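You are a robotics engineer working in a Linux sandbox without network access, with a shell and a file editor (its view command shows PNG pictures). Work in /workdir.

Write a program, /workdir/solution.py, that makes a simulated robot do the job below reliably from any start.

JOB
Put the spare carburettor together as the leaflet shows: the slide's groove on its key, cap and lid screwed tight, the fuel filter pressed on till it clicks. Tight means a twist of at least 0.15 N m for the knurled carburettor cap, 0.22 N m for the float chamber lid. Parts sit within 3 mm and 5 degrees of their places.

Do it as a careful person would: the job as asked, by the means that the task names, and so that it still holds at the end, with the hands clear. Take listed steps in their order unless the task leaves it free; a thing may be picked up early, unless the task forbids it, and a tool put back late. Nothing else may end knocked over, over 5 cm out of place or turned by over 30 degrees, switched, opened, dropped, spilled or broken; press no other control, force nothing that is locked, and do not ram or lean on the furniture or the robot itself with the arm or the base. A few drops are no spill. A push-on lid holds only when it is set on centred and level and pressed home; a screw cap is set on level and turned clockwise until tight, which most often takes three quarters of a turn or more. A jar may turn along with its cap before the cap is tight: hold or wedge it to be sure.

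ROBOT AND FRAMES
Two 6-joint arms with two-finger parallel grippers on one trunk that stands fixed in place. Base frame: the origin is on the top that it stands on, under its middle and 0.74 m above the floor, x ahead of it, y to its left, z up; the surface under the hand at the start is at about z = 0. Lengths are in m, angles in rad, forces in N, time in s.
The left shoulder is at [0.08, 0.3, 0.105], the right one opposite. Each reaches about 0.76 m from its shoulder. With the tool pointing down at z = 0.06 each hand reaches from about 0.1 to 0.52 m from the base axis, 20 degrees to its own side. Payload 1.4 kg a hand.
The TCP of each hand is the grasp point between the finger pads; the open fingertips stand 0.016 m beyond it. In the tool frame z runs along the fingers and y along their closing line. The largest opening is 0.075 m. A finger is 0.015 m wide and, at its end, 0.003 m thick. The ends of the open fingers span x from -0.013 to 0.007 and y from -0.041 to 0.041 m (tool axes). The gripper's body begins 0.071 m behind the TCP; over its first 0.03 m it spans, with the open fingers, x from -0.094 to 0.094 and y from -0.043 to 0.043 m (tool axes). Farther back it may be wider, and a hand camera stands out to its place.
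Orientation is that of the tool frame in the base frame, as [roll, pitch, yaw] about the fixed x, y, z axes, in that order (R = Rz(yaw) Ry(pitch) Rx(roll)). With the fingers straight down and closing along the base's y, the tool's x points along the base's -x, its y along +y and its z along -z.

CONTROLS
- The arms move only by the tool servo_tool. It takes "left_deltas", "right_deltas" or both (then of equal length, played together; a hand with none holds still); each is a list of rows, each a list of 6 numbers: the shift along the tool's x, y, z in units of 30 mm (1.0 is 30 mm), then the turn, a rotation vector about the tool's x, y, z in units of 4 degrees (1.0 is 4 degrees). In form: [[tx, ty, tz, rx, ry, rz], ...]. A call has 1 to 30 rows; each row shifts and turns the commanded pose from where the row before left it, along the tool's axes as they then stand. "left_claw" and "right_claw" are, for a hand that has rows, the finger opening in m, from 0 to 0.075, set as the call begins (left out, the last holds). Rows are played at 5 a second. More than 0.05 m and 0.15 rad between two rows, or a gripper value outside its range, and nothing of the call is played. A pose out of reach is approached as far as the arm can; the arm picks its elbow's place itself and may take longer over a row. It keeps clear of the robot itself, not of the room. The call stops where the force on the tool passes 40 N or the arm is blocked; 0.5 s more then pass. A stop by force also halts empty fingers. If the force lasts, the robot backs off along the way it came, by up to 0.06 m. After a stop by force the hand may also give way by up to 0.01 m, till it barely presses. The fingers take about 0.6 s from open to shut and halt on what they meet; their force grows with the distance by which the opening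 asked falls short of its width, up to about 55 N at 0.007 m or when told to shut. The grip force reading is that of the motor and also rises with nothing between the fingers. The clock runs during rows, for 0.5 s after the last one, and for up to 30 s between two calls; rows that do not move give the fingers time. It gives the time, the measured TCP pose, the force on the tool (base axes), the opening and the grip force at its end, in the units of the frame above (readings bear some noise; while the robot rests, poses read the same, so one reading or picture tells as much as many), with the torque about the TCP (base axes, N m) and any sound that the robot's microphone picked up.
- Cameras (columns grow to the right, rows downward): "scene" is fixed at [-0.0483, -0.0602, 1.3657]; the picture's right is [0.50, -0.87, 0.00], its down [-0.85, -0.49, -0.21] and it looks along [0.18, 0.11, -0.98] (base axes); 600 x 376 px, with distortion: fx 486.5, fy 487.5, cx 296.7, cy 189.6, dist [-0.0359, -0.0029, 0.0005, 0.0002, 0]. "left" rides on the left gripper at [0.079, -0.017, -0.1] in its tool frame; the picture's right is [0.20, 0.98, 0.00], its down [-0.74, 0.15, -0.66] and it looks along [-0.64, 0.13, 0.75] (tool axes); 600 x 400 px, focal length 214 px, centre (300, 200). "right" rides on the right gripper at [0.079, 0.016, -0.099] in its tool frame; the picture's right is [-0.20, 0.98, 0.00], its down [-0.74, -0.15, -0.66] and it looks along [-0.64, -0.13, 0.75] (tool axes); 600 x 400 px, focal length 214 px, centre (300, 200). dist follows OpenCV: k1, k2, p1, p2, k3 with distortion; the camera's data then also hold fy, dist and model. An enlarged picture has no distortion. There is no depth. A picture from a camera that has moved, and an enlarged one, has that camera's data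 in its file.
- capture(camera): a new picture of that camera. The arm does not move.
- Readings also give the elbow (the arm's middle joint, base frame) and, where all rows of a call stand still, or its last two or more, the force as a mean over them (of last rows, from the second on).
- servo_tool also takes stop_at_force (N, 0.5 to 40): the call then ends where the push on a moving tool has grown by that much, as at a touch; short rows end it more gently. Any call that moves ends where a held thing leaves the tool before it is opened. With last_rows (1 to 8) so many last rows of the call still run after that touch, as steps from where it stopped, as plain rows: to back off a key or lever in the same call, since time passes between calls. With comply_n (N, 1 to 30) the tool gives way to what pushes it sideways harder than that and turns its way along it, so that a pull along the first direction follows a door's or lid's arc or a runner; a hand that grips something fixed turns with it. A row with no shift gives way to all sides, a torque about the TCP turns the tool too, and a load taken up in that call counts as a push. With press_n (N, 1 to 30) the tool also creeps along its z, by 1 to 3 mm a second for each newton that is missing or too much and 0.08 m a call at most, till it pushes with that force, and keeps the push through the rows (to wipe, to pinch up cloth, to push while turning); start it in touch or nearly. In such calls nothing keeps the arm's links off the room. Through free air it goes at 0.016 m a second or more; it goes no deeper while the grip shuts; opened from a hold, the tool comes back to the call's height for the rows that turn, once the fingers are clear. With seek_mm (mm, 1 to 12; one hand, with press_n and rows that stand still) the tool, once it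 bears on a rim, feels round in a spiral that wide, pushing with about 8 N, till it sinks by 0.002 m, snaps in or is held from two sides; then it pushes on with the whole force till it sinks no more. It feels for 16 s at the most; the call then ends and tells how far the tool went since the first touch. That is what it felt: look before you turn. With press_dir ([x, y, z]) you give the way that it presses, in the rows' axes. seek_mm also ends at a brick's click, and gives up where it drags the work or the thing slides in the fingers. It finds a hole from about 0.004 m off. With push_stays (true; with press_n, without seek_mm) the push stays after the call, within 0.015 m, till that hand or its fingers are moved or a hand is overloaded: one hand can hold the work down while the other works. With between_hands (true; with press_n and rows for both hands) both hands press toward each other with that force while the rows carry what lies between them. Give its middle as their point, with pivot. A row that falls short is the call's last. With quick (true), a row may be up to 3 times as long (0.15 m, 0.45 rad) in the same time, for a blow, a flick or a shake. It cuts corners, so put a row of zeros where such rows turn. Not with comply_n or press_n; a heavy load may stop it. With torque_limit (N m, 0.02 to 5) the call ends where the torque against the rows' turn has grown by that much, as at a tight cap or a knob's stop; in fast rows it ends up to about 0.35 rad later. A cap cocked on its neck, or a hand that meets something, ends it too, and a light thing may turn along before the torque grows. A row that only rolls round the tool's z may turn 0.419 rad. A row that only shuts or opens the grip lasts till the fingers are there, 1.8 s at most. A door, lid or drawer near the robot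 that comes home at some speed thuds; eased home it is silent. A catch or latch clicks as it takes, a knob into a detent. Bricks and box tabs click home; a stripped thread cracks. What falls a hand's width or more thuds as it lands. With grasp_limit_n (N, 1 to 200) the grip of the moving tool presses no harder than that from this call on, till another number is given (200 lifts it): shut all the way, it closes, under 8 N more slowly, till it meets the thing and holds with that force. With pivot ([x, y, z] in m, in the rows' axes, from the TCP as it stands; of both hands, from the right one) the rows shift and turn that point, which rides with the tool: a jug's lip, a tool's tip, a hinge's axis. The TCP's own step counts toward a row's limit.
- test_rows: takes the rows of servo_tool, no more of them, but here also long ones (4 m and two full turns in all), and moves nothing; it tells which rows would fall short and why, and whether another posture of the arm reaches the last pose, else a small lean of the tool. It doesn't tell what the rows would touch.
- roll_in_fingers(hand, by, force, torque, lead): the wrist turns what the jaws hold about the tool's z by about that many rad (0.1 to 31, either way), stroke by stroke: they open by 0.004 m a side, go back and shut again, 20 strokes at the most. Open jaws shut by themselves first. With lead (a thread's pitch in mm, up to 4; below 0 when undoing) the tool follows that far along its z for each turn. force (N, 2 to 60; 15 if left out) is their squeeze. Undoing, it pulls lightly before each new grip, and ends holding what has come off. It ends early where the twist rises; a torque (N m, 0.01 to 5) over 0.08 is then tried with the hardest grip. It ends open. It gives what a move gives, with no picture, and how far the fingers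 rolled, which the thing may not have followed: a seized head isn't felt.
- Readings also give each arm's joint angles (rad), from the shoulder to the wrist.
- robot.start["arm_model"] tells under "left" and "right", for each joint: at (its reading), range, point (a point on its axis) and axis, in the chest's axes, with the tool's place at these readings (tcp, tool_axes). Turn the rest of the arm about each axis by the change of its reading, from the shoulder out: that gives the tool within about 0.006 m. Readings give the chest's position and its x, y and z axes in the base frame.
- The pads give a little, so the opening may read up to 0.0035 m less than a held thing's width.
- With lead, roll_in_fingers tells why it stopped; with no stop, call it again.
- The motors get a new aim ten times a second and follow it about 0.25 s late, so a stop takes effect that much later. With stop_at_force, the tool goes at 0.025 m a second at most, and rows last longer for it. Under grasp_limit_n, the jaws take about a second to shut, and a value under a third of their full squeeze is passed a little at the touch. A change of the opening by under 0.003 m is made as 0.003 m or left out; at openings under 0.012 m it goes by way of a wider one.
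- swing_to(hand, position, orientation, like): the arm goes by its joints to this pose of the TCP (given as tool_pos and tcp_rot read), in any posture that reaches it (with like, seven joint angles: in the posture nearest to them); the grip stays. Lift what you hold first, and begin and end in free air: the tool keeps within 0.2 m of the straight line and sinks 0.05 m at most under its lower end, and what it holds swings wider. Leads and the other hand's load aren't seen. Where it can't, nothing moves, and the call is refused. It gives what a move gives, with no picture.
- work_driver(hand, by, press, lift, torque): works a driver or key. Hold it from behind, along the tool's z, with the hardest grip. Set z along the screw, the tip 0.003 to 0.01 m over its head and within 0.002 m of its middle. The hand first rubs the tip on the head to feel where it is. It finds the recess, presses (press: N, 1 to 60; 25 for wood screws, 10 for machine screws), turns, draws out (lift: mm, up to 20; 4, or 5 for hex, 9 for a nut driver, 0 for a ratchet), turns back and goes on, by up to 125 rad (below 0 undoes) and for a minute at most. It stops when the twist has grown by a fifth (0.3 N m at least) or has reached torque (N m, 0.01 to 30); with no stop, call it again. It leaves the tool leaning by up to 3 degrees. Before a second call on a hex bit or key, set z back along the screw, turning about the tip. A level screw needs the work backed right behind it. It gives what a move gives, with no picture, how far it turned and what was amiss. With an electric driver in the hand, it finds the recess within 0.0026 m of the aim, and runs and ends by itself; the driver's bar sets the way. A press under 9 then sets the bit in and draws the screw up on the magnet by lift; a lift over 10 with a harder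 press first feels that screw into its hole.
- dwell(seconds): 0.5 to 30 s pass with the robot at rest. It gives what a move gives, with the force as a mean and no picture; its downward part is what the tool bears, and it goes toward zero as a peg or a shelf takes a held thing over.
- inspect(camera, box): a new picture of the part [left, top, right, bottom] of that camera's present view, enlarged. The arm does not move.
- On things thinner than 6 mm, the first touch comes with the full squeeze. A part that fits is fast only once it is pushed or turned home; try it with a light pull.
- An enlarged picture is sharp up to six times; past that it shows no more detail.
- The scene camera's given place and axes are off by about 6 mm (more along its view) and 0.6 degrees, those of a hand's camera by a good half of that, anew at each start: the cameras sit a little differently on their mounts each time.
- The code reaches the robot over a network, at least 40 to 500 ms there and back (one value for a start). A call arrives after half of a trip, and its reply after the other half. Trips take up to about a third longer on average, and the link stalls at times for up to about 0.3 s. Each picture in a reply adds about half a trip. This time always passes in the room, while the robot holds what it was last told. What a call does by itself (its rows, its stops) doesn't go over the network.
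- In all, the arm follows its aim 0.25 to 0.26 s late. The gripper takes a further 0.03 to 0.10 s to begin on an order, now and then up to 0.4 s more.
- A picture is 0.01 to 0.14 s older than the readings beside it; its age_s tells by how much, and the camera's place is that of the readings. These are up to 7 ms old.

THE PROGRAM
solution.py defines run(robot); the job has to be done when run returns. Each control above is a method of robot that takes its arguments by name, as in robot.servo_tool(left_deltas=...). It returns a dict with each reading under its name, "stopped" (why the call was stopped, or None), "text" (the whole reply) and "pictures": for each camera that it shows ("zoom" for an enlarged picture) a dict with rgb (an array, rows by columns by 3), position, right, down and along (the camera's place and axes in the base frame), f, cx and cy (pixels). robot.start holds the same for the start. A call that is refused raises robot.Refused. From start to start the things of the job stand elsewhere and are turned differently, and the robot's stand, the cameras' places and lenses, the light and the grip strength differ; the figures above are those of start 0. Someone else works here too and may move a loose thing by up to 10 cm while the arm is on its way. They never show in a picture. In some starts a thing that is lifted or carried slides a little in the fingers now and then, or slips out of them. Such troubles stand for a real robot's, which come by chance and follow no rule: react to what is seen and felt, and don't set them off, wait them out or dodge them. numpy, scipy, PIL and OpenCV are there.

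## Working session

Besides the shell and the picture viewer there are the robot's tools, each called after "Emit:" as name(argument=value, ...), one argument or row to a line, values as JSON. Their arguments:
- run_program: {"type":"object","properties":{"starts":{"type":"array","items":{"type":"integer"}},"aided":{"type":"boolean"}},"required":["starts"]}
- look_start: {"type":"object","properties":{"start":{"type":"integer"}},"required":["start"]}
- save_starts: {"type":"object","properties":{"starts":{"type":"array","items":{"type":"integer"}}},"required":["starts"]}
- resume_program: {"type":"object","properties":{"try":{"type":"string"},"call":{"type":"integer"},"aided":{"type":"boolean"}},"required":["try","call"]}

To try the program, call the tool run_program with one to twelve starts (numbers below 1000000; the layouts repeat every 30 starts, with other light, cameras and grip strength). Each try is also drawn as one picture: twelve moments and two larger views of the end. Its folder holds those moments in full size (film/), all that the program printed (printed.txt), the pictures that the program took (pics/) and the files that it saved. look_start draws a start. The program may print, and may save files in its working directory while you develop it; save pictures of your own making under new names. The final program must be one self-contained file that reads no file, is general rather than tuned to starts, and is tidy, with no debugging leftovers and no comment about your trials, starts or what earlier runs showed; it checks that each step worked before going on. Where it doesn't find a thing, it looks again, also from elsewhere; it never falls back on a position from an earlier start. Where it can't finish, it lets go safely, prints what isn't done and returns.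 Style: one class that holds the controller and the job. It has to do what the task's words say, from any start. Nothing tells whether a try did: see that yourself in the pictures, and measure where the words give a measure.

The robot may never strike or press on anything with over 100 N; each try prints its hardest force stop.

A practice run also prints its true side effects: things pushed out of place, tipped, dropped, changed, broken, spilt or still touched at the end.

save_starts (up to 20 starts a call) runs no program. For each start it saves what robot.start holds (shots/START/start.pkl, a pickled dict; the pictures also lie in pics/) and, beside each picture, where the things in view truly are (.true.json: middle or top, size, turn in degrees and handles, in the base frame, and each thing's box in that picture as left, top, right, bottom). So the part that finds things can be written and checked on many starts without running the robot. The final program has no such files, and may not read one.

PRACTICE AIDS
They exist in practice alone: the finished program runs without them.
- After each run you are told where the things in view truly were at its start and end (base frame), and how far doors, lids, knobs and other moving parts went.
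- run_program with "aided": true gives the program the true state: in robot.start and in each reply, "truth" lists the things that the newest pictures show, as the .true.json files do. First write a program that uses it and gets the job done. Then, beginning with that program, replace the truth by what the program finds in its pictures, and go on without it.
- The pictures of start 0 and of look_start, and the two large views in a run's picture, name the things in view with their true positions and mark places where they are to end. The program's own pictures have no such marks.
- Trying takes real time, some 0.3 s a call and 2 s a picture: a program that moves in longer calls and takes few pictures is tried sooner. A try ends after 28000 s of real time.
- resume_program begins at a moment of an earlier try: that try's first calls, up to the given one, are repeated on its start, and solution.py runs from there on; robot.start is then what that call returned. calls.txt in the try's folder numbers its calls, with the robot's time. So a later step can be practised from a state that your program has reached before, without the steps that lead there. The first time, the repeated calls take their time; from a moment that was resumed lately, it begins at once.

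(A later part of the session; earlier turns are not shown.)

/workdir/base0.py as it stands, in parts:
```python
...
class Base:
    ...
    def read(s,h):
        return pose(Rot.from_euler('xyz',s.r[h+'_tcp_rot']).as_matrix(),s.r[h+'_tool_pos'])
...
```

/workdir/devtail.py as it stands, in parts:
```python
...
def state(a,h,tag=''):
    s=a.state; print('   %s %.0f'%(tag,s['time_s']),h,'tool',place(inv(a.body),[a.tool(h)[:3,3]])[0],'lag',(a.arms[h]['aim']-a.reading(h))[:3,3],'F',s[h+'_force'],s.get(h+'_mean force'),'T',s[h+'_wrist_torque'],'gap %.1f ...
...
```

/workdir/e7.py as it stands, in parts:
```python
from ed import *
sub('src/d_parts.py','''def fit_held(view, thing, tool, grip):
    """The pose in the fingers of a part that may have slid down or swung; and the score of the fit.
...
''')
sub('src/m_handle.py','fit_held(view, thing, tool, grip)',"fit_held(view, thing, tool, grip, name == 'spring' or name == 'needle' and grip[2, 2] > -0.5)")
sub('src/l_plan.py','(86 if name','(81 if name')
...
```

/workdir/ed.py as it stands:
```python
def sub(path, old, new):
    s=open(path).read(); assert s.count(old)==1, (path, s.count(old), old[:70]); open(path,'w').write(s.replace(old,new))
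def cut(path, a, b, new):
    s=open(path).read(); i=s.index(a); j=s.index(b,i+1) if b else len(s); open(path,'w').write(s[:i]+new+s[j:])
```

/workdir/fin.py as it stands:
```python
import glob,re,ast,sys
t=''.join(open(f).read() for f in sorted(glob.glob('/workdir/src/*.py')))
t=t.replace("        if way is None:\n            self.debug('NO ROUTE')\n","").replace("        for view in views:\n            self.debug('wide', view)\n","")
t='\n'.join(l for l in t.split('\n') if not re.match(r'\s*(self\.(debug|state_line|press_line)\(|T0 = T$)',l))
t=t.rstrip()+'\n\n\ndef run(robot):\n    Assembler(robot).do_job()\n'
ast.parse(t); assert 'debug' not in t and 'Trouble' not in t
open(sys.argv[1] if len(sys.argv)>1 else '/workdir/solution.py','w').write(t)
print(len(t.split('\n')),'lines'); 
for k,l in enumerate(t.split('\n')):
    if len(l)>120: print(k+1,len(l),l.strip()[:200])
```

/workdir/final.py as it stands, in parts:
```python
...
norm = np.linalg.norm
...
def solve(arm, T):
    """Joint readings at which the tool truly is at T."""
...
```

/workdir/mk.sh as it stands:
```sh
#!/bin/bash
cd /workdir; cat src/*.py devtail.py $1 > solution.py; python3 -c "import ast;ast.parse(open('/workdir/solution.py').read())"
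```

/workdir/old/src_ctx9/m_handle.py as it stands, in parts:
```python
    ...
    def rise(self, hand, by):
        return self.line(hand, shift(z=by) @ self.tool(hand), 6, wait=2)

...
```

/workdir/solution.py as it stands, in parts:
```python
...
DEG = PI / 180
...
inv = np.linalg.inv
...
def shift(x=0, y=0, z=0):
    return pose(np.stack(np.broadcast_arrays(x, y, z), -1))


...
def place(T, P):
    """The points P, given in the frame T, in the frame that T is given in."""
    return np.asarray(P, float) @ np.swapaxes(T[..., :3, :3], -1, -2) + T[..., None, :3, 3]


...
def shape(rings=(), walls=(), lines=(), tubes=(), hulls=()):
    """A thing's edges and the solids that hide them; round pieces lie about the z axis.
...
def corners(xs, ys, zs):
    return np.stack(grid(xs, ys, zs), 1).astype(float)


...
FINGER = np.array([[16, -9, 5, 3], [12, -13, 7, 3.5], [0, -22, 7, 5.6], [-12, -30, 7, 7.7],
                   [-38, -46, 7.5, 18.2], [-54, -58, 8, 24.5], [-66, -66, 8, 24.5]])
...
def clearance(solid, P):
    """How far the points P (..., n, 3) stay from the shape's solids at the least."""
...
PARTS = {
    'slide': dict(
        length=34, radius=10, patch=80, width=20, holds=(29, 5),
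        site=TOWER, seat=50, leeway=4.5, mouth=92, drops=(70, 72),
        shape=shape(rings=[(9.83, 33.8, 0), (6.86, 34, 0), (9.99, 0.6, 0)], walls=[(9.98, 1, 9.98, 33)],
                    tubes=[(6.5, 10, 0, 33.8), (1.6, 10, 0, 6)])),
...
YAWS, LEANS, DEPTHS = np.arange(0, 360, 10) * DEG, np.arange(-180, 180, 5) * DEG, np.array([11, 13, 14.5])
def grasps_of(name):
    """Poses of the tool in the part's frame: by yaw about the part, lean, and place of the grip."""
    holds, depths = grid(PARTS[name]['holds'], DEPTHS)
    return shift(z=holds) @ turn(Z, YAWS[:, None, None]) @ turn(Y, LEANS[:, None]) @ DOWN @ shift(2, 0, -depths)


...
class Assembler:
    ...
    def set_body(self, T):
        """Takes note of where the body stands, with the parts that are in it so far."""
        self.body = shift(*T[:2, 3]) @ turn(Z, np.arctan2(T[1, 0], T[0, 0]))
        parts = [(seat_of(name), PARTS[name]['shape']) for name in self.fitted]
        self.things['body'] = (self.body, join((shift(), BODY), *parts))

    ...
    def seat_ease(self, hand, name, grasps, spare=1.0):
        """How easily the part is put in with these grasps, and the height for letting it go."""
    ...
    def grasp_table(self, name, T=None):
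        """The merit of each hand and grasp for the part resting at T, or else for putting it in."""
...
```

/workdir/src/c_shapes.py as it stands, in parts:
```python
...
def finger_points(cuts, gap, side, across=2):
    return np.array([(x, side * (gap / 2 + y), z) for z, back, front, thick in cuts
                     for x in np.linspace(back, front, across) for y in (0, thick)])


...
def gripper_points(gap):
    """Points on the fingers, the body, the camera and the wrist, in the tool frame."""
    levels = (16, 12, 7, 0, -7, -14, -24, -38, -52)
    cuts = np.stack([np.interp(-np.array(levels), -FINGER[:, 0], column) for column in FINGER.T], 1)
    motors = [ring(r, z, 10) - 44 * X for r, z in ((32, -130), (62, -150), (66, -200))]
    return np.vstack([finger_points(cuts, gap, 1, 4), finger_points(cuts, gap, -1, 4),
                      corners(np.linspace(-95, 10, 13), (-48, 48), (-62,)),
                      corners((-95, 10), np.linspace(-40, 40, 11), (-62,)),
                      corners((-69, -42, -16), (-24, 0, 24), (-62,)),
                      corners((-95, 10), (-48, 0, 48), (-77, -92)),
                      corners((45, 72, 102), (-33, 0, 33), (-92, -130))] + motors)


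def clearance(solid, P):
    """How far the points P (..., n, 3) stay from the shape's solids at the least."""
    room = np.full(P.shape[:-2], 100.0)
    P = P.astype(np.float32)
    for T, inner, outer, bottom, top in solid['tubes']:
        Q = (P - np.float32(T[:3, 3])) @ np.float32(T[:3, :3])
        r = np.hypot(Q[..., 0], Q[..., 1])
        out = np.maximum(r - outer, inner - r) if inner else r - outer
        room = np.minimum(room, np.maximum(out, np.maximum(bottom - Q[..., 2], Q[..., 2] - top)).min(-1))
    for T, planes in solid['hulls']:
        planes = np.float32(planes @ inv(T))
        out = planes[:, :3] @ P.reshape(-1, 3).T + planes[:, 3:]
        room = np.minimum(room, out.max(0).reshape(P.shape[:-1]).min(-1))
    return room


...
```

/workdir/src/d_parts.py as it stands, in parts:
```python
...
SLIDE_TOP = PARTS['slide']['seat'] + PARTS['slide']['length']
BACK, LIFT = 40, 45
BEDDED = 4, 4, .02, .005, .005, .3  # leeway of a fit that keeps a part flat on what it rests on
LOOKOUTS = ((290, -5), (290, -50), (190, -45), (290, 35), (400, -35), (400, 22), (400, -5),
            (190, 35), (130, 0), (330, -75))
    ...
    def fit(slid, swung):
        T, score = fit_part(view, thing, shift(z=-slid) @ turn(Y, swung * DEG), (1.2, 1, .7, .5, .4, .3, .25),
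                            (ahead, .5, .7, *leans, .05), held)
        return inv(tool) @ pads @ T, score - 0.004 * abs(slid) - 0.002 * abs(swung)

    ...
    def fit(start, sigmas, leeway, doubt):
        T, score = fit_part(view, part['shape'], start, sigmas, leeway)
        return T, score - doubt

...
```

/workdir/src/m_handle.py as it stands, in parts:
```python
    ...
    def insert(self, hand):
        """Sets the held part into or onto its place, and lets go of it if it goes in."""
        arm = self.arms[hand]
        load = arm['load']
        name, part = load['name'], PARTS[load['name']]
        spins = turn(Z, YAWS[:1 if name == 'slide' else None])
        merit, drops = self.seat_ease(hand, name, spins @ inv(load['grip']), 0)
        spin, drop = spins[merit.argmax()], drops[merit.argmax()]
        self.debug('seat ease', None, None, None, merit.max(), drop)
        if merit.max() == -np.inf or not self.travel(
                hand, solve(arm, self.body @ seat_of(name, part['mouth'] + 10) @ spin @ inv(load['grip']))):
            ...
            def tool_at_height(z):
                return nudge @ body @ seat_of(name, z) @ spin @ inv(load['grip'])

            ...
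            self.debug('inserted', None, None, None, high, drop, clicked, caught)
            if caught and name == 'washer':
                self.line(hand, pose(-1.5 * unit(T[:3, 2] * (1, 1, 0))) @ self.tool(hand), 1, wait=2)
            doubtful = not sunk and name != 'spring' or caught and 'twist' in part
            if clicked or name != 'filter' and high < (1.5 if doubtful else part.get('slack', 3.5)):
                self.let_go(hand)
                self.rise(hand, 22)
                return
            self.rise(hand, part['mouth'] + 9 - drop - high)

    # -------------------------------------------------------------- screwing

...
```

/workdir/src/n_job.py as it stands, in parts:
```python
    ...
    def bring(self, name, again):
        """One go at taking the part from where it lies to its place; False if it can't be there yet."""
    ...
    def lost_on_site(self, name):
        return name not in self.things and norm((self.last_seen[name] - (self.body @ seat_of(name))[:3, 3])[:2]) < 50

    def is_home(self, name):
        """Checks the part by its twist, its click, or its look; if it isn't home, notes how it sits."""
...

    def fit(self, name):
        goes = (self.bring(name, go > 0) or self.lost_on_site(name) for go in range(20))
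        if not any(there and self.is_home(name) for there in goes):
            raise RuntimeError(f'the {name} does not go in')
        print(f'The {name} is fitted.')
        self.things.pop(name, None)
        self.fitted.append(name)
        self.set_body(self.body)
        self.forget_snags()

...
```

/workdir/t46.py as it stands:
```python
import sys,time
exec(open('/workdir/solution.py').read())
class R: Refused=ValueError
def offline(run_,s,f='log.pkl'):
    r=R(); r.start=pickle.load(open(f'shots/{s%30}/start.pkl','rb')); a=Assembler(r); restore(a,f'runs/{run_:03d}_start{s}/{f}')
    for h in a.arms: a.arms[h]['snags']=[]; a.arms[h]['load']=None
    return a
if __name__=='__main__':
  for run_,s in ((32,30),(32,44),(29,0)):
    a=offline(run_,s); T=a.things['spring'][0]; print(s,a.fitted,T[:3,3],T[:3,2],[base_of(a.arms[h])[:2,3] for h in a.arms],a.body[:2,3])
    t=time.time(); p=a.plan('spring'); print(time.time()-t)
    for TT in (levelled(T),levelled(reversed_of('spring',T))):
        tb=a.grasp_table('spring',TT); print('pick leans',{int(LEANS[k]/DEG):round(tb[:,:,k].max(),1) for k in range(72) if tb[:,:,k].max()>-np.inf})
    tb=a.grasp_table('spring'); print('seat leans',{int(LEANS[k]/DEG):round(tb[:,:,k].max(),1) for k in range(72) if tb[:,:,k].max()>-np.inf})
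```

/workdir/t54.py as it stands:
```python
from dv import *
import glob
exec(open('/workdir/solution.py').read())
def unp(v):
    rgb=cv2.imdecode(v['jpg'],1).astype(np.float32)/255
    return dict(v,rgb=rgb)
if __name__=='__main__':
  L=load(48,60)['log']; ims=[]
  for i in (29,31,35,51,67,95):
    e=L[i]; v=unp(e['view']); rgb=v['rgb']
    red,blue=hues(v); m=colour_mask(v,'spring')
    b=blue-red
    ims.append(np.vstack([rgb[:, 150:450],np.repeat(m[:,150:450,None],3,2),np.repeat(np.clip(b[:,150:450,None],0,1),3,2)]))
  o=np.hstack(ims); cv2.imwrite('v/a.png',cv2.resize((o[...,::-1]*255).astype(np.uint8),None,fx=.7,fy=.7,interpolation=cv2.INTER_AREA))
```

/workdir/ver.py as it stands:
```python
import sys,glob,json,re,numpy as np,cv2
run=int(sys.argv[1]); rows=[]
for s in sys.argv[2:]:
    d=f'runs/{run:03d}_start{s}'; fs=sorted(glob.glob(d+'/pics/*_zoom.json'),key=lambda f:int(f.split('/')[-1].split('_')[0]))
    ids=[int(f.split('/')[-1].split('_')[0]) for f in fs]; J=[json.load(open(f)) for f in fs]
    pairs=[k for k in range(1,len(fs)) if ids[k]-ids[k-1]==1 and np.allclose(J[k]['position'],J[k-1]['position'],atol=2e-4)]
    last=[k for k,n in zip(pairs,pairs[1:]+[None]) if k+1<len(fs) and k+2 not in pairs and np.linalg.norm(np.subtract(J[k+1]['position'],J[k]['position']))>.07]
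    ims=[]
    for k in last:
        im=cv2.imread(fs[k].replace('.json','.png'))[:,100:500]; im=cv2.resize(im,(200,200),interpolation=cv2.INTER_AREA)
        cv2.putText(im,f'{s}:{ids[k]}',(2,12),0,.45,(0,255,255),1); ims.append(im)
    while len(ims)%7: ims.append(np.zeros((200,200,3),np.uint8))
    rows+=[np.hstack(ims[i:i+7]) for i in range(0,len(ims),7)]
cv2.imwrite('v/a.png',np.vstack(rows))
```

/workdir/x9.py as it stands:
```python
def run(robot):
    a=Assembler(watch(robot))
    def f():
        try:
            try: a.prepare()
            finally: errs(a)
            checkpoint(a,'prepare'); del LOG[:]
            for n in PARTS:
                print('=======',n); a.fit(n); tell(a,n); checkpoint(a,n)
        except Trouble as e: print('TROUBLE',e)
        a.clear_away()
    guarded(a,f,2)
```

```bash
cd /workdir; ./mk.sh x9.py; cp solution.py dev.py; cp final_v1.py solution.py; sed -i "s#/workdir/solution.py#/workdir/dev.py#" t46.py t54.py; grep -ln "solution.py" *.py *.sh | tr '\n' ' '; cat > t55.py <<'E'
from t46 import *
def dense(gap):
    levels=np.arange(16,-63,-1.5); cuts=np.stack([np.interp(-levels,-FINGER[:,0],c) for c in FINGER.T],1); P=[]
    for z,back,front,thick in cuts:
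        xs=np.linspace(back,front,int((front-back)/1.5)+2); ys=np.linspace(0,thick,int(thick/1.5)+2)
        for s in(1,-1): P+=[(x,s*(gap/2+y),z) for x in xs for y in(0,thick)]+[(x,s*(gap/2+y),z) for x in(back,front) for y in ys]
    return np.vstack([P,corners(np.linspace(-95,10,50),np.linspace(-48,48,45),(-62,)),corners((-95,10),np.linspace(-48,48,45),np.linspace(-62,-92,15))])
def true_clearance(solid,P):
    room=np.full(P.shape[:-2],100.)
    for T,inner,outer,bottom,top in solid['tubes']:
        Q=(P-T[:3,3])@T[:3,:3]; r=np.hypot(Q[...,0],Q[...,1]); out=np.maximum(r-outer,inner-r) if inner else r-outer
        room=np.minimum(room,np.maximum(out,np.maximum(bottom-Q[...,2],Q[...,2]-top)).min(-1))
    return np.minimum(room,clearance(dict(solid,tubes=[]),P))
if __name__=='__main__':
  for s in (63,65,73):
    a=offline(48,s,'after_prepare.pkl')
    for name in PARTS:
        a.set_body(a.body); t=time.time(); tb=a.grasp_table(name); t=time.time()-t; G=grasps_of(name); part=PARTS[name]; bad=[]; n=0
        for k,h in enumerate(a.HANDS):
            ok=np.argwhere(tb[k]>-np.inf); n+=len(ok); ok=ok[np.random.RandomState(0).permutation(len(ok))[:150]]
            if not len(ok): continue
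            g=G[tuple(ok.T)]; drops=a.seat_ease(h,name,g)[1]
            tools=a.body@part['site']@shift(z=drops)@g
            c=np.array([min(true_clearance(a.things['body'][1],place(inv(a.body)@T,dense(w))) for w in(part['width'],part['width']+8)) for T in tools]) if name in('filter','spring','float','lid','washer') else np.ones(len(ok))
            bad+=[(h[0],int(YAWS[o[0]]/DEG+.5),round(LEANS[o[1]]/DEG),round(float(x),1)) for o,x in zip(ok,c) if x<0]
        print(s,name,'%.1fs'%t,n,'best %.2f %.2f'%(tb[0].max(),tb[1].max()),'colliding',len(bad),sorted(bad,key=lambda b:b[3])[:4],flush=True)
        a.things.pop(name,None); a.fitted.append(name)
E
timeout 560 python3 t55.py
```

```text
fin.py t44.py mk.sh 63 slide 5.2s 1507 best -0.04 -0.19 colliding 0 []
63 needle 4.4s 1841 best -0.22 -0.38 colliding 0 []
63 spring 4.3s 1918 best -0.11 -0.30 colliding 0 []
63 cap 1.8s 2002 best 0.13 -0.04 colliding 0 []
63 float 5.1s 2010 best 0.08 0.08 colliding 13 [('l', 70, 30, -2.6), ('l', 240, -55, -2.4), ('l', 290, -60, -2.1), ('l', 240, -60, -1.6)]
63 washer 2.5s 736 best 0.04 0.03 colliding 3 [('r', 120, 10, -1.1), ('l', 210, -25, -1.0), ('l', 50, 0, -0.4)]
63 lid 1.6s 1617 best 0.19 0.18 colliding 4 [('r', 120, 15, -1.5), ('l', 330, -30, -1.2), ('r', 330, -30, -1.2), ('l', 250, -50, -0.3)]
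63 filter 1.8s 1925 best 0.16 0.16 colliding 3 [('l', 70, 50, -2.7), ('l', 60, 50, -1.3), ('l', 60, 50, -0.3)]
65 slide 5.4s 1500 best -0.19 -0.07 colliding 0 []
65 needle 4.7s 1768 best -0.38 -0.22 colliding 0 []
65 spring 4.2s 1860 best -0.28 -0.16 colliding 0 []
65 cap 1.7s 1964 best -0.02 0.06 colliding 0 []
65 float 5.1s 1893 best -0.02 0.26 colliding 7 [('l', 300, -55, -2.4), ('l', 240, -60, -2.3), ('l', 300, -60, -2.3), ('l', 240, -50, -1.3)]
65 washer 2.5s 651 best -0.25 0.08 colliding 5 [('l', 60, 10, -1.5), ('l', 60, 10, -1.1), ('l', 330, -25, -1.0), ('l', 50, 0, -0.4)]
65 lid 1.7s 1532 best -0.07 0.25 colliding 3 [('l', 320, -35, -1.6), ('l', 60, 15, -1.5), ('r', 330, -30, -1.2)]
65 filter 1.6s 1764 best 0.07 0.25 colliding 1 [('l', 60, 45, -0.6)]
73 slide 5.1s 1476 best -0.14 -0.30 colliding 0 []
73 needle 4.6s 1929 best -0.30 -0.48 colliding 0 []
73 spring 4.2s 1868 best -0.16 -0.32 colliding 0 []
73 cap 1.7s 1992 best 0.03 -0.06 colliding 0 []
73 float 5.2s 2109 best 0.07 0.07 colliding 6 [('l', 70, 30, -2.6), ('l', 250, -60, -2.1), ('l', 70, 25, -1.1), ('l', 290, -55, -0.9)]
73 washer 2.4s 693 best -0.05 -0.05 colliding 4 [('l', 60, 10, -1.5), ('r', 120, 10, -1.5), ('r', 120, 10, -1.1), ('r', 330, -25, -1.0)]
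73 lid 1.8s 1637 best 0.07 0.09 colliding 3 [('l', 220, -35, -1.6), ('r', 320, -35, -1.6), ('r', 330, -30, -1.2)]
73 filter 1.6s 1928 best 0.16 0.16 colliding 5 [('l', 70, 50, -2.6), ('l', 70, 55, -2.6), ('l', 70, 45, -1.3), ('l', 60, 45, -0.6)]
```

```bash
cd /workdir; cp -r src old/src_v1; python3 - <<'E'
from ed import *
sub('src/c_shapes.py',"    levels = (16, 12, 7, 0, -7, -14, -24, -38, -52)\n","    levels = (16, 12, 7, 0, -7, -14, -22, -30, -38, -46, -54)\n")
sub('src/c_shapes.py',"""    return np.vstack([finger_points(cuts, gap, 1, 4), finger_points(cuts, gap, -1, 4),
""","""    backs = [(back, side * (gap + thick) / 2, z) for z, back, _, thick in cuts[5:] for side in (1, -1)]
    return np.vstack([finger_points(cuts, gap, 1, 4), finger_points(cuts, gap, -1, 4), backs,
""")
sub('src/c_shapes.py','''    """How far the points P (..., n, 3) stay from the shape's solids at the least."""
''','''    """How far the points P (..., n, 3) stay from the shape's solids at the least.

    Thin stems count as thicker than they are, so that none passes between the points.
    """
''')
sub('src/c_shapes.py',"if inner else r - outer\n","if inner else r - max(outer, 7)\n")
E
cat src/*.py devtail.py x9.py > dev.py; sed -i 's/for s in (63,65,73)/for s in (63,73)/' t55.py; timeout 560 python3 t55.py
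```

```text
63 slide 6.0s 1507 best -0.04 -0.19 colliding 0 []
63 needle 5.5s 1841 best -0.22 -0.38 colliding 0 []
63 spring 4.9s 1918 best -0.11 -0.30 colliding 0 []
63 cap 1.9s 2002 best 0.13 -0.04 colliding 0 []
63 float 5.8s 1976 best 0.08 0.08 colliding 2 [('l', 50, 40, -0.5), ('l', 50, 45, -0.5)]
63 washer 3.3s 723 best 0.04 0.03 colliding 1 [('l', 50, 0, -0.4)]
63 lid 1.8s 1591 best 0.19 0.18 colliding 1 [('r', 120, 10, -0.0)]
63 filter 1.8s 1912 best 0.16 0.16 colliding 0 []
73 slide 5.3s 1476 best -0.14 -0.30 colliding 0 []
73 needle 4.6s 1929 best -0.30 -0.48 colliding 0 []
73 spring 4.2s 1868 best -0.16 -0.32 colliding 0 []
73 cap 1.7s 1992 best 0.03 -0.06 colliding 0 []
73 float 5.7s 2072 best 0.07 0.07 colliding 2 [('l', 50, 45, -0.8), ('l', 50, 35, -0.6)]
73 washer 2.7s 680 best -0.05 -0.05 colliding 0 []
73 lid 1.8s 1612 best 0.07 0.09 colliding 0 []
73 filter 1.7s 1915 best 0.16 0.16 colliding 0 []
```

```bash
cd /workdir; python3 ver.py 52 25 26 28 29
```

```text
(no output)
```

View /workdir/v/a.png

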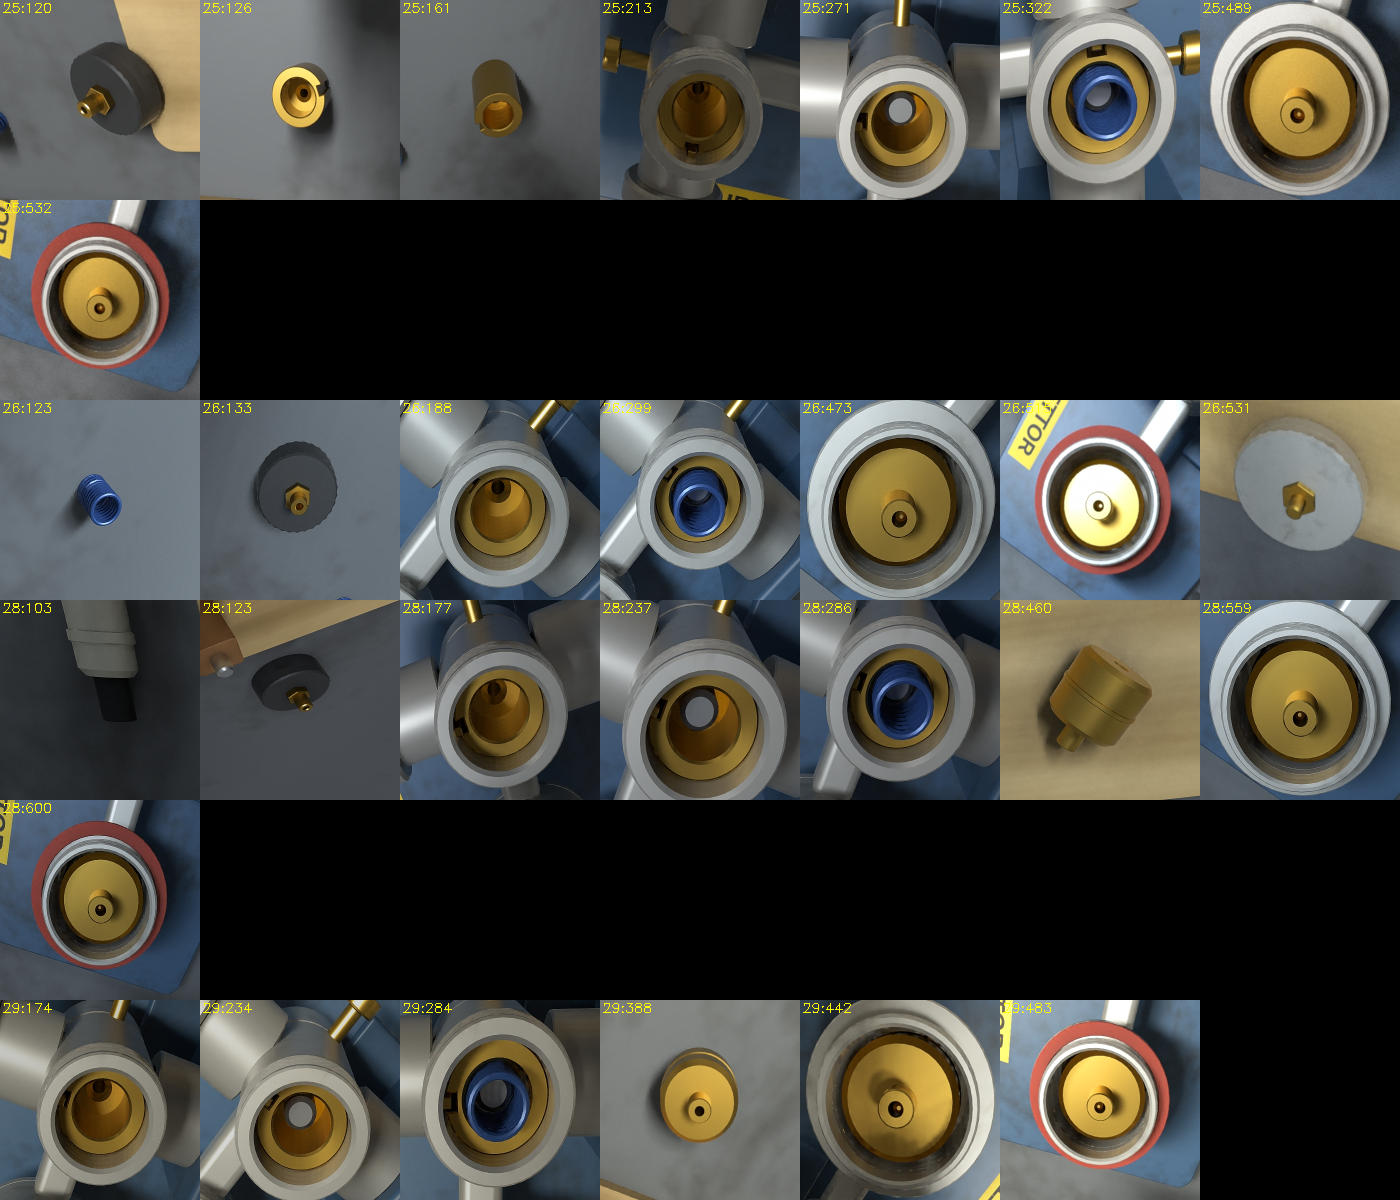

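```bash
cd /workdir; python3 - <<'E'
from ed import *
sub('src/m_handle.py',"""            self.rise(hand, part['mouth'] + 9 - drop - high)
""","""            self.rise(hand, part['mouth'] + 9 - drop - high)
        arm['snags'].append(solve(arm, tool_at_height(drop)))
""")
sub('src/m_handle.py','''        """Sets the held part into or onto its place, and lets go of it if it goes in."""
''','''        """Sets the held part into or onto its place and lets go of it; if it won't go in, the posture is given up."""
''')
cut('src/n_job.py',"    def fit(self, name):","        print(f'The {name} is fitted.')",'''    def fit(self, name):
        """Works at the part until it is home, for a limited time and number of goes."""
        end = self.state['time_s'] + PATIENCE
        goes = (self.bring(name, go > 0) or self.lost_on_site(name) for go in range(20) if self.state['time_s'] < end)
        if not any(there and self.is_home(name) for there in goes):
            raise RuntimeError(f'the {name} does not go in')
''')
sub('src/d_parts.py',"BACK, LIFT = 40, 45\n","BACK, LIFT = 40, 45\nPATIENCE = 1500  # seconds for one part\n")
E
cat > solution.py <<'E'
import numpy as np
from scipy.spatial.transform import Rotation
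def run(robot):
    np.set_printoptions(precision=2, suppress=True)
    r = robot.dwell(seconds=1)
    F, T, p = (np.array(r['left_' + k]) for k in ('force', 'wrist_torque', 'tool_pos'))
    R = Rotation.from_euler('xyz', r['left_tcp_rot']).as_matrix()
    foot = np.cross(F, T) / (F @ F)
    print('F', F, 'T', T, 'tcp', p * 1000, 'tool z', R[:, 2])
    for t in (-.03, -.015, 0, .015):
        q = foot + t * F / np.linalg.norm(F)
        print('on the line of force: from TCP, base axes', q * 1000, 'tool axes', R.T @ q * 1000)
    robot.inspect(camera='scene', box=[262, 130, 358, 194])
E
```

```text
(no output)
```

Emit:
resume_program(
  try="052_start27",
  call=597,
  aided=true,
)

```text
start 27: the program ran to its end; ended at 1162 s after 2 calls; force stops 0; side effects: cb filter is still touched; cb top is still touched; picture: runs/054_start27/film.png
truly, at the start (base frame, m): spare carburettor middle [0.235, 0.077, 0.046], turned -90.0 degrees; throttle slide middle [0.418, 0.349, 0.026], turned 115.0 degrees; jet needle middle [0.364, 0.303, 0.033], turned -93.0 degrees; slide spring middle [0.355, 0.207, 0.013], turned 115.0 degrees; brass float middle [0.14, -0.223, 0.018], turned -53.0 degrees; red fibre washer middle [0.246, -0.212, 0.018], turned -94.0 degrees; knurled carburettor cap middle [0.346, 0.357, 0.022], turned -83.0 degrees; float chamber lid middle [0.347, -0.079, 0.022], turned 24.0 degrees; fuel filter middle [0.142, -0.092, 0.01], turned -82.0 degrees; slide parts board middle [0.326, 0.351, 0.023], turned -93.0 degrees; float parts board middle [0.294, -0.17, 0.01], turned -94.0 degrees; carburettor leaflet middle [0.562, 0.103, 0.133], turned -85.0 degrees
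truly, at the end (base frame, m): spare carburettor middle [0.235, 0.077, 0.046], turned -90.0 degrees; throttle slide middle [0.235, 0.107, 0.067], turned -91.0 degrees; jet needle middle [0.235, 0.107, 0.054], turned -145.0 degrees; slide spring middle [0.235, 0.107, 0.079], turned 35.0 degrees; red fibre washer middle [0.235, 0.045, 0.063], turned -157.0 degrees; knurled carburettor cap middle [0.235, 0.107, 0.096], turned -113.0 degrees; float chamber lid middle [0.235, 0.045, 0.076], turned 30.0 degrees; fuel filter middle [0.235, 0.045, 0.111], turned 71.0 degrees; float parts board middle [0.294, -0.17, 0.01], turned -94.0 degrees; carburettor leaflet middle [0.562, 0.103, 0.133], turned -85.0 degrees; slide parts board middle [0.327, 0.35, 0.023], turned -93.0 degrees
F [ 1.1  0.1 25.8] T [ 1.31 -0.18 -0.48] tcp [239.9  53.7 118. ] tool z [-0.27 -0.67 -0.69]
on the line of force: from TCP, base axes [  5.61  51.36 -30.47] tool axes [-56.97  10.87 -15.28]
on the line of force: from TCP, base axes [  6.25  51.42 -15.48] tool axes [-46.25  10.89 -25.78]
on the line of force: from TCP, base axes [ 6.89 51.47 -0.49] tool axes [-35.54  10.9  -36.27]
on the line of force: from TCP, base axes [ 7.53 51.53 14.49] tool axes [-24.82  10.91 -46.77]
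```

```bash
cd /workdir; python3 fin.py final.py; python3 lint.py; cp final.py solution.py; python3 - <<'E'
import glob,cv2,numpy as np
fs=sorted(glob.glob('runs/051_start24/pics/*_zoom.png'),key=lambda f:int(f.split('/')[-1].split('_')[0]))
ids=[int(f.split('/')[-1].split('_')[0]) for f in fs]
sel=[f for f,i in zip(fs,ids) if 460<=i<=586 and i+1 not in ids]; print([f.split('/')[-1][:3] for f in sel])
ims=[]
for f in sel[:20]:
    im=cv2.resize(cv2.imread(f),(330,220),interpolation=cv2.INTER_AREA); im=np.uint8(255*(im/255)**.7); cv2.putText(im,f.split('/')[-1][:3],(2,12),0,.45,(0,255,255),1); ims.append(im)
while len(ims)%4: ims.append(0*ims[0])
cv2.imwrite('v/a.png',np.vstack([np.hstack(ims[i:i+4]) for i in range(0,len(ims),4)]))
E
```

```text
1880 lines
unused top []
['Assembler']
unused methods ['__init__']
self attrs {'active', 'fitted', 'robot', 'body', 'arms', 'things', 'state', 'last_seen', 'HANDS'}
colour_share unused {'inner'}
body_in unused {'self'}
screw_tool unused {'self'}
['464', '468', '471', '482', '489', '492', '496', '505', '508', '511', '514', '518', '524', '528', '533', '543', '548', '551', '555', '562', '565', '568', '579', '584']
```

View /workdir/v/a.png

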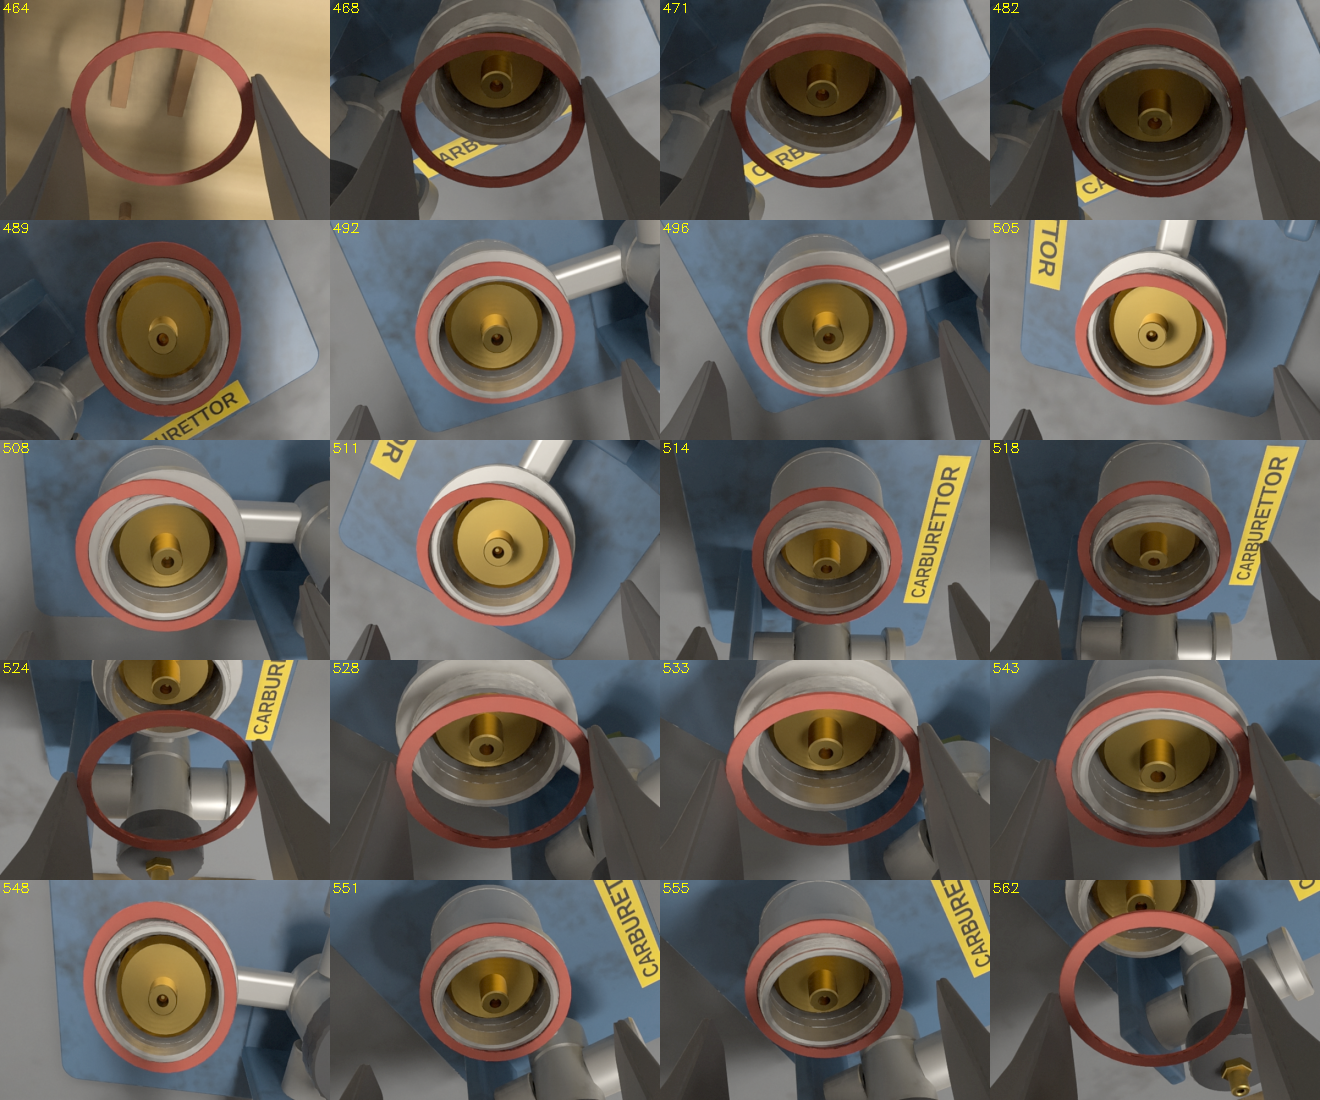

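```bash
cd /workdir && cmp solution.py final.py && wc -l solution.py && python3 -c "import ast;ast.parse(open('solution.py').read());print('ok')" && grep -n "debug\|truth\|open(" solution.py | head; ls; ls tries 2>/dev/null | tail -5
```

```text
1879 solution.py
ok
base0.py
c47.pkl
carb1.py
dev.py
devtail.py
dv.py
e1.py
e2.py
e3.py
e4.py
e5.py
e6.py
e7.py
ed.py
fin.py
final.py
final_v1.py
kin.py
lg.sh
lint.py
mk.sh
mont.py
off.py
old
pics
pm.py
runs
sh.py
shots
sm.py
solution.py
src
start0
t1.py
t10.py
t11.py
t12.py
t13.py
t14.py
t15.py
t16.py
t17.py
t18.py
t19.py
t2.py
t20.py
t21.py
t22.py
t23.py
t24.py
t25.py
t26.py
t27.py
t28.py
t29.py
t3.py
t30.py
t31.py
t32.py
t33.py
t34.py
t35.py
t36.py
t37.py
t38.py
t39.py
t4.py
t40.py
t41.py
t42.py
t43.py
t44.py
t45.py
t46.py
t47.py
t48.py
t49.py
t5.py
t50.py
t51.py
t52.py
t53.py
t54.py
t55.py
t56.py
t57.py
t58.py
t59.py
t6.py
t60.py
t61.py
t62.py
t63.py
t64.py
t65.py
t7.py
t8.py
t9.py
v
ver.py
vis0.py
x1.py
x10.py
x11.py
x12.py
x13.py
x14.py
x14a.py
x14b.py
x2.py
x20.py
x21.py
x3.py
x4.py
x5.py
x6.py
x7.py
x8.py
x9.py
```

Emit:
run_program(
  starts=[147,140,141,153,144],
  aided=false,
)

```text
start 147: the program ran to its end; ended at 1352 s after 581 calls; force stops 0; side effects: none; picture: runs/055_start147/film.png
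truly, at the start (base frame, m): spare carburettor middle [0.235, 0.077, 0.046], turned -90.0 degrees; throttle slide middle [0.418, 0.349, 0.026], turned 115.0 degrees; jet needle middle [0.364, 0.303, 0.033], turned -93.0 degrees; slide spring middle [0.355, 0.207, 0.013], turned 115.0 degrees; brass float middle [0.14, -0.223, 0.018], turned -53.0 degrees; red fibre washer middle [0.246, -0.212, 0.018], turned -94.0 degrees; knurled carburettor cap middle [0.346, 0.357, 0.022], turned -83.0 degrees; float chamber lid middle [0.347, -0.079, 0.022], turned 24.0 degrees; fuel filter middle [0.142, -0.092, 0.01], turned -82.0 degrees; slide parts board middle [0.326, 0.351, 0.023], turned -93.0 degrees; float parts board middle [0.294, -0.17, 0.01], turned -94.0 degrees; carburettor leaflet middle [0.562, 0.103, 0.133], turned -85.0 degrees
truly, at the end (base frame, m): spare carburettor middle [0.235, 0.077, 0.046], turned -90.0 degrees; throttle slide middle [0.235, 0.107, 0.067], turned -92.0 degrees; jet needle middle [0.235, 0.107, 0.054], turned -71.0 degrees; knurled carburettor cap middle [0.235, 0.107, 0.096], turned -107.0 degrees; float chamber lid middle [0.234, 0.045, 0.076], turned 27.0 degrees; fuel filter middle [0.234, 0.045, 0.104], turned 52.0 degrees; slide parts board middle [0.326, 0.351, 0.023], turned -93.0 degrees; float parts board middle [0.294, -0.17, 0.01], turned -94.0 degrees; carburettor leaflet middle [0.562, 0.103, 0.133], turned -85.0 degrees
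The slide is fitted.
The needle is fitted.
The spring is fitted.
The cap bears a twist of 0.32 N m.
The cap is fitted.
The float is fitted.
The washer is fitted.
The lid bears a twist of 0.70 N m.
The lid is fitted.
The filter is fitted.
The carburettor is put together.

start 140: the program ran to its end; ended at 1483 s after 725 calls; force stops 0; side effects: none; picture: runs/055_start140/film.png
truly, at the start (base frame, m): spare carburettor middle [0.285, 0.027, 0.046], turned -90.0 degrees; throttle slide middle [0.412, 0.139, 0.017], turned -73.0 degrees; jet needle middle [0.385, 0.247, 0.033], turned -90.0 degrees; slide spring middle [0.457, 0.345, 0.005], turned -74.0 degrees; brass float middle [0.359, -0.16, 0.022], turned 17.0 degrees; red fibre washer middle [0.282, -0.341, 0.018], turned -78.0 degrees; float chamber lid middle [0.258, -0.108, 0.013], turned -121.0 degrees; fuel filter middle [0.44, -0.328, 0.01], turned 124.0 degrees; slide parts board middle [0.345, 0.292, 0.023], turned -90.0 degrees; float parts board middle [0.317, -0.288, 0.01], turned -78.0 degrees; carburettor leaflet middle [0.627, 0.031, 0.133], turned -91.0 degrees
truly, at the end (base frame, m): spare carburettor middle [0.285, 0.027, 0.046], turned -90.0 degrees; jet needle middle [0.285, 0.056, 0.054], turned -70.0 degrees; slide spring middle [0.285, 0.057, 0.079], turned 59.0 degrees; knurled carburettor cap middle [0.285, 0.057, 0.096], turned 140.0 degrees; float chamber lid middle [0.285, -0.005, 0.076], turned -116.0 degrees; fuel filter middle [0.285, -0.005, 0.104], turned -72.0 degrees; float parts board middle [0.317, -0.288, 0.01], turned -78.0 degrees; slide parts board middle [0.345, 0.292, 0.023], turned -90.0 degrees
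The slide is fitted.
The needle is fitted.
The spring is fitted.
The cap bears a twist of 0.36 N m.
The cap is fitted.
The float is fitted.
The washer is fitted.
The lid bears a twist of 0.60 N m.
The lid is fitted.
The filter is fitted.
The carburettor is put together.

start 141: the program ran to its end; ended at 1507 s after 675 calls; force stops 0; side effects: none; picture: runs/055_start141/film.png
truly, at the start (base frame, m): spare carburettor middle [0.285, 0.027, 0.046], turned -90.0 degrees; jet needle middle [0.393, 0.265, 0.033], turned -88.0 degrees; slide spring middle [0.47, 0.365, 0.005], turned -98.0 degrees; brass float middle [0.271, -0.097, 0.018], turned 119.0 degrees; red fibre washer middle [0.239, -0.296, 0.018], turned -95.0 degrees; knurled carburettor cap middle [0.195, 0.226, 0.013], turned -178.0 degrees; float chamber lid middle [0.392, -0.363, 0.018], turned -97.0 degrees; fuel filter middle [0.376, -0.286, 0.019], turned 79.0 degrees; slide parts board middle [0.351, 0.308, 0.023], turned -88.0 degrees; float parts board middle [0.288, -0.255, 0.01], turned -95.0 degrees; carburettor leaflet middle [0.58, 0.049, 0.133], turned -86.0 degrees
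truly, at the end (base frame, m): spare carburettor middle [0.285, 0.027, 0.046], turned -90.0 degrees; throttle slide middle [0.285, 0.057, 0.067], turned -90.0 degrees; jet needle middle [0.285, 0.057, 0.054], turned -69.0 degrees; slide spring middle [0.285, 0.056, 0.079], turned -90.0 degrees; knurled carburettor cap middle [0.285, 0.057, 0.096], turned -50.0 degrees; float chamber lid middle [0.285, -0.005, 0.076], turned -74.0 degrees; fuel filter middle [0.285, -0.005, 0.104], turned 111.0 degrees; slide parts board middle [0.352, 0.309, 0.023], turned -88.0 degrees; float parts board middle [0.288, -0.255, 0.01], turned -95.0 degrees; carburettor leaflet middle [0.58, 0.049, 0.133], turned -86.0 degrees
The slide is fitted.
The needle is fitted.
The spring is fitted.
The cap bears a twist of 0.40 N m.
The cap is fitted.
The float is fitted.
The washer is fitted.
The lid bears a twist of 0.53 N m.
The lid is fitted.
The filter is fitted.
The carburettor is put together.

start 153: the program ran to its end; ended at 1339 s after 630 calls; force stops 0; side effects: none; picture: runs/055_start153/film.png
truly, at the start (base frame, m): spare carburettor middle [0.235, 0.027, 0.046], turned -90.0 degrees; throttle slide middle [0.394, 0.316, 0.01], turned -80.0 degrees; jet needle middle [0.316, 0.288, 0.033], turned -83.0 degrees; slide spring middle [0.41, 0.284, 0.013], turned -89.0 degrees; brass float middle [0.382, -0.093, 0.018], turned 59.0 degrees; red fibre washer middle [0.236, -0.274, 0.018], turned -87.0 degrees; knurled carburettor cap middle [0.376, 0.161, 0.013], turned 174.0 degrees; float chamber lid middle [0.138, -0.144, 0.013], turned 88.0 degrees; fuel filter middle [0.423, -0.255, 0.01], turned -159.0 degrees; slide parts board middle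 [0.271, 0.328, 0.023], turned -83.0 degrees; float parts board middle [0.279, -0.228, 0.01], turned -87.0 degrees; carburettor leaflet middle [0.564, 0.045, 0.133], turned -90.0 degrees
truly, at the end (base frame, m): spare carburettor middle [0.235, 0.027, 0.046], turned -90.0 degrees; throttle slide middle [0.235, 0.057, 0.067], turned -90.0 degrees; jet needle middle [0.235, 0.057, 0.054], turned -89.0 degrees; slide spring middle [0.235, 0.057, 0.079], turned 82.0 degrees; knurled carburettor cap middle [0.235, 0.057, 0.096], turned -115.0 degrees; float chamber lid middle [0.235, -0.005, 0.076], turned 4.0 degrees; fuel filter middle [0.235, -0.005, 0.104], turned 108.0 degrees; slide parts board middle [0.27, 0.328, 0.023], turned -83.0 degrees; float parts board middle [0.279, -0.227, 0.01], turned -88.0 degrees; carburettor leaflet middle [0.564, 0.045, 0.133], turned -90.0 degrees
The slide is fitted.
The needle is fitted.
The spring is fitted.
The cap bears a twist of 0.34 N m.
The cap is fitted.
The float is fitted.
The washer is fitted.
The lid bears a twist of 0.55 N m.
The lid is fitted.
The filter is fitted.
The carburettor is put together.

start 144: the program ran to its end; ended at 1390 s after 710 calls; force stops 0; side effects: none; picture: runs/055_start144/film.png
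truly, at the start (base frame, m): spare carburettor middle [0.235, -0.023, 0.046], turned -90.0 degrees; throttle slide middle [0.179, 0.297, 0.026], turned -115.0 degrees; slide spring middle [0.324, 0.196, 0.022], turned 7.0 degrees; brass float middle [0.139, -0.195, 0.018], turned -67.0 degrees; red fibre washer middle [0.25, -0.333, 0.018], turned -90.0 degrees; knurled carburettor cap middle [0.399, 0.326, 0.013], turned 58.0 degrees; float chamber lid middle [0.347, -0.203, 0.022], turned -23.0 degrees; fuel filter middle [0.254, -0.416, 0.01], turned 97.0 degrees; float parts board middle [0.295, -0.288, 0.01], turned -90.0 degrees; slide parts board middle [0.246, 0.274, 0.023], turned -92.0 degrees; carburettor leaflet middle [0.56, -0.044, 0.133], turned -92.0 degrees
truly, at the end (base frame, m): spare carburettor middle [0.235, -0.023, 0.046], turned -90.0 degrees; knurled carburettor cap middle [0.235, 0.007, 0.096], turned 13.0 degrees; float chamber lid middle [0.235, -0.055, 0.076], turned 137.0 degrees; fuel filter middle [0.234, -0.055, 0.104], turned 168.0 degrees; float parts board middle [0.295, -0.288, 0.01], turned -90.0 degrees; slide parts board middle [0.246, 0.274, 0.023], turned -92.0 degrees; carburettor leaflet middle [0.56, -0.044, 0.133], turned -92.0 degrees
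The slide is fitted.
The needle is fitted.
The spring is fitted.
The cap bears a twist of 0.34 N m.
The cap is fitted.
The float is fitted.
The washer is fitted.
The lid bears a twist of 0.40 N m.
The lid is fitted.
The filter is fitted.
The carburettor is put together.
```

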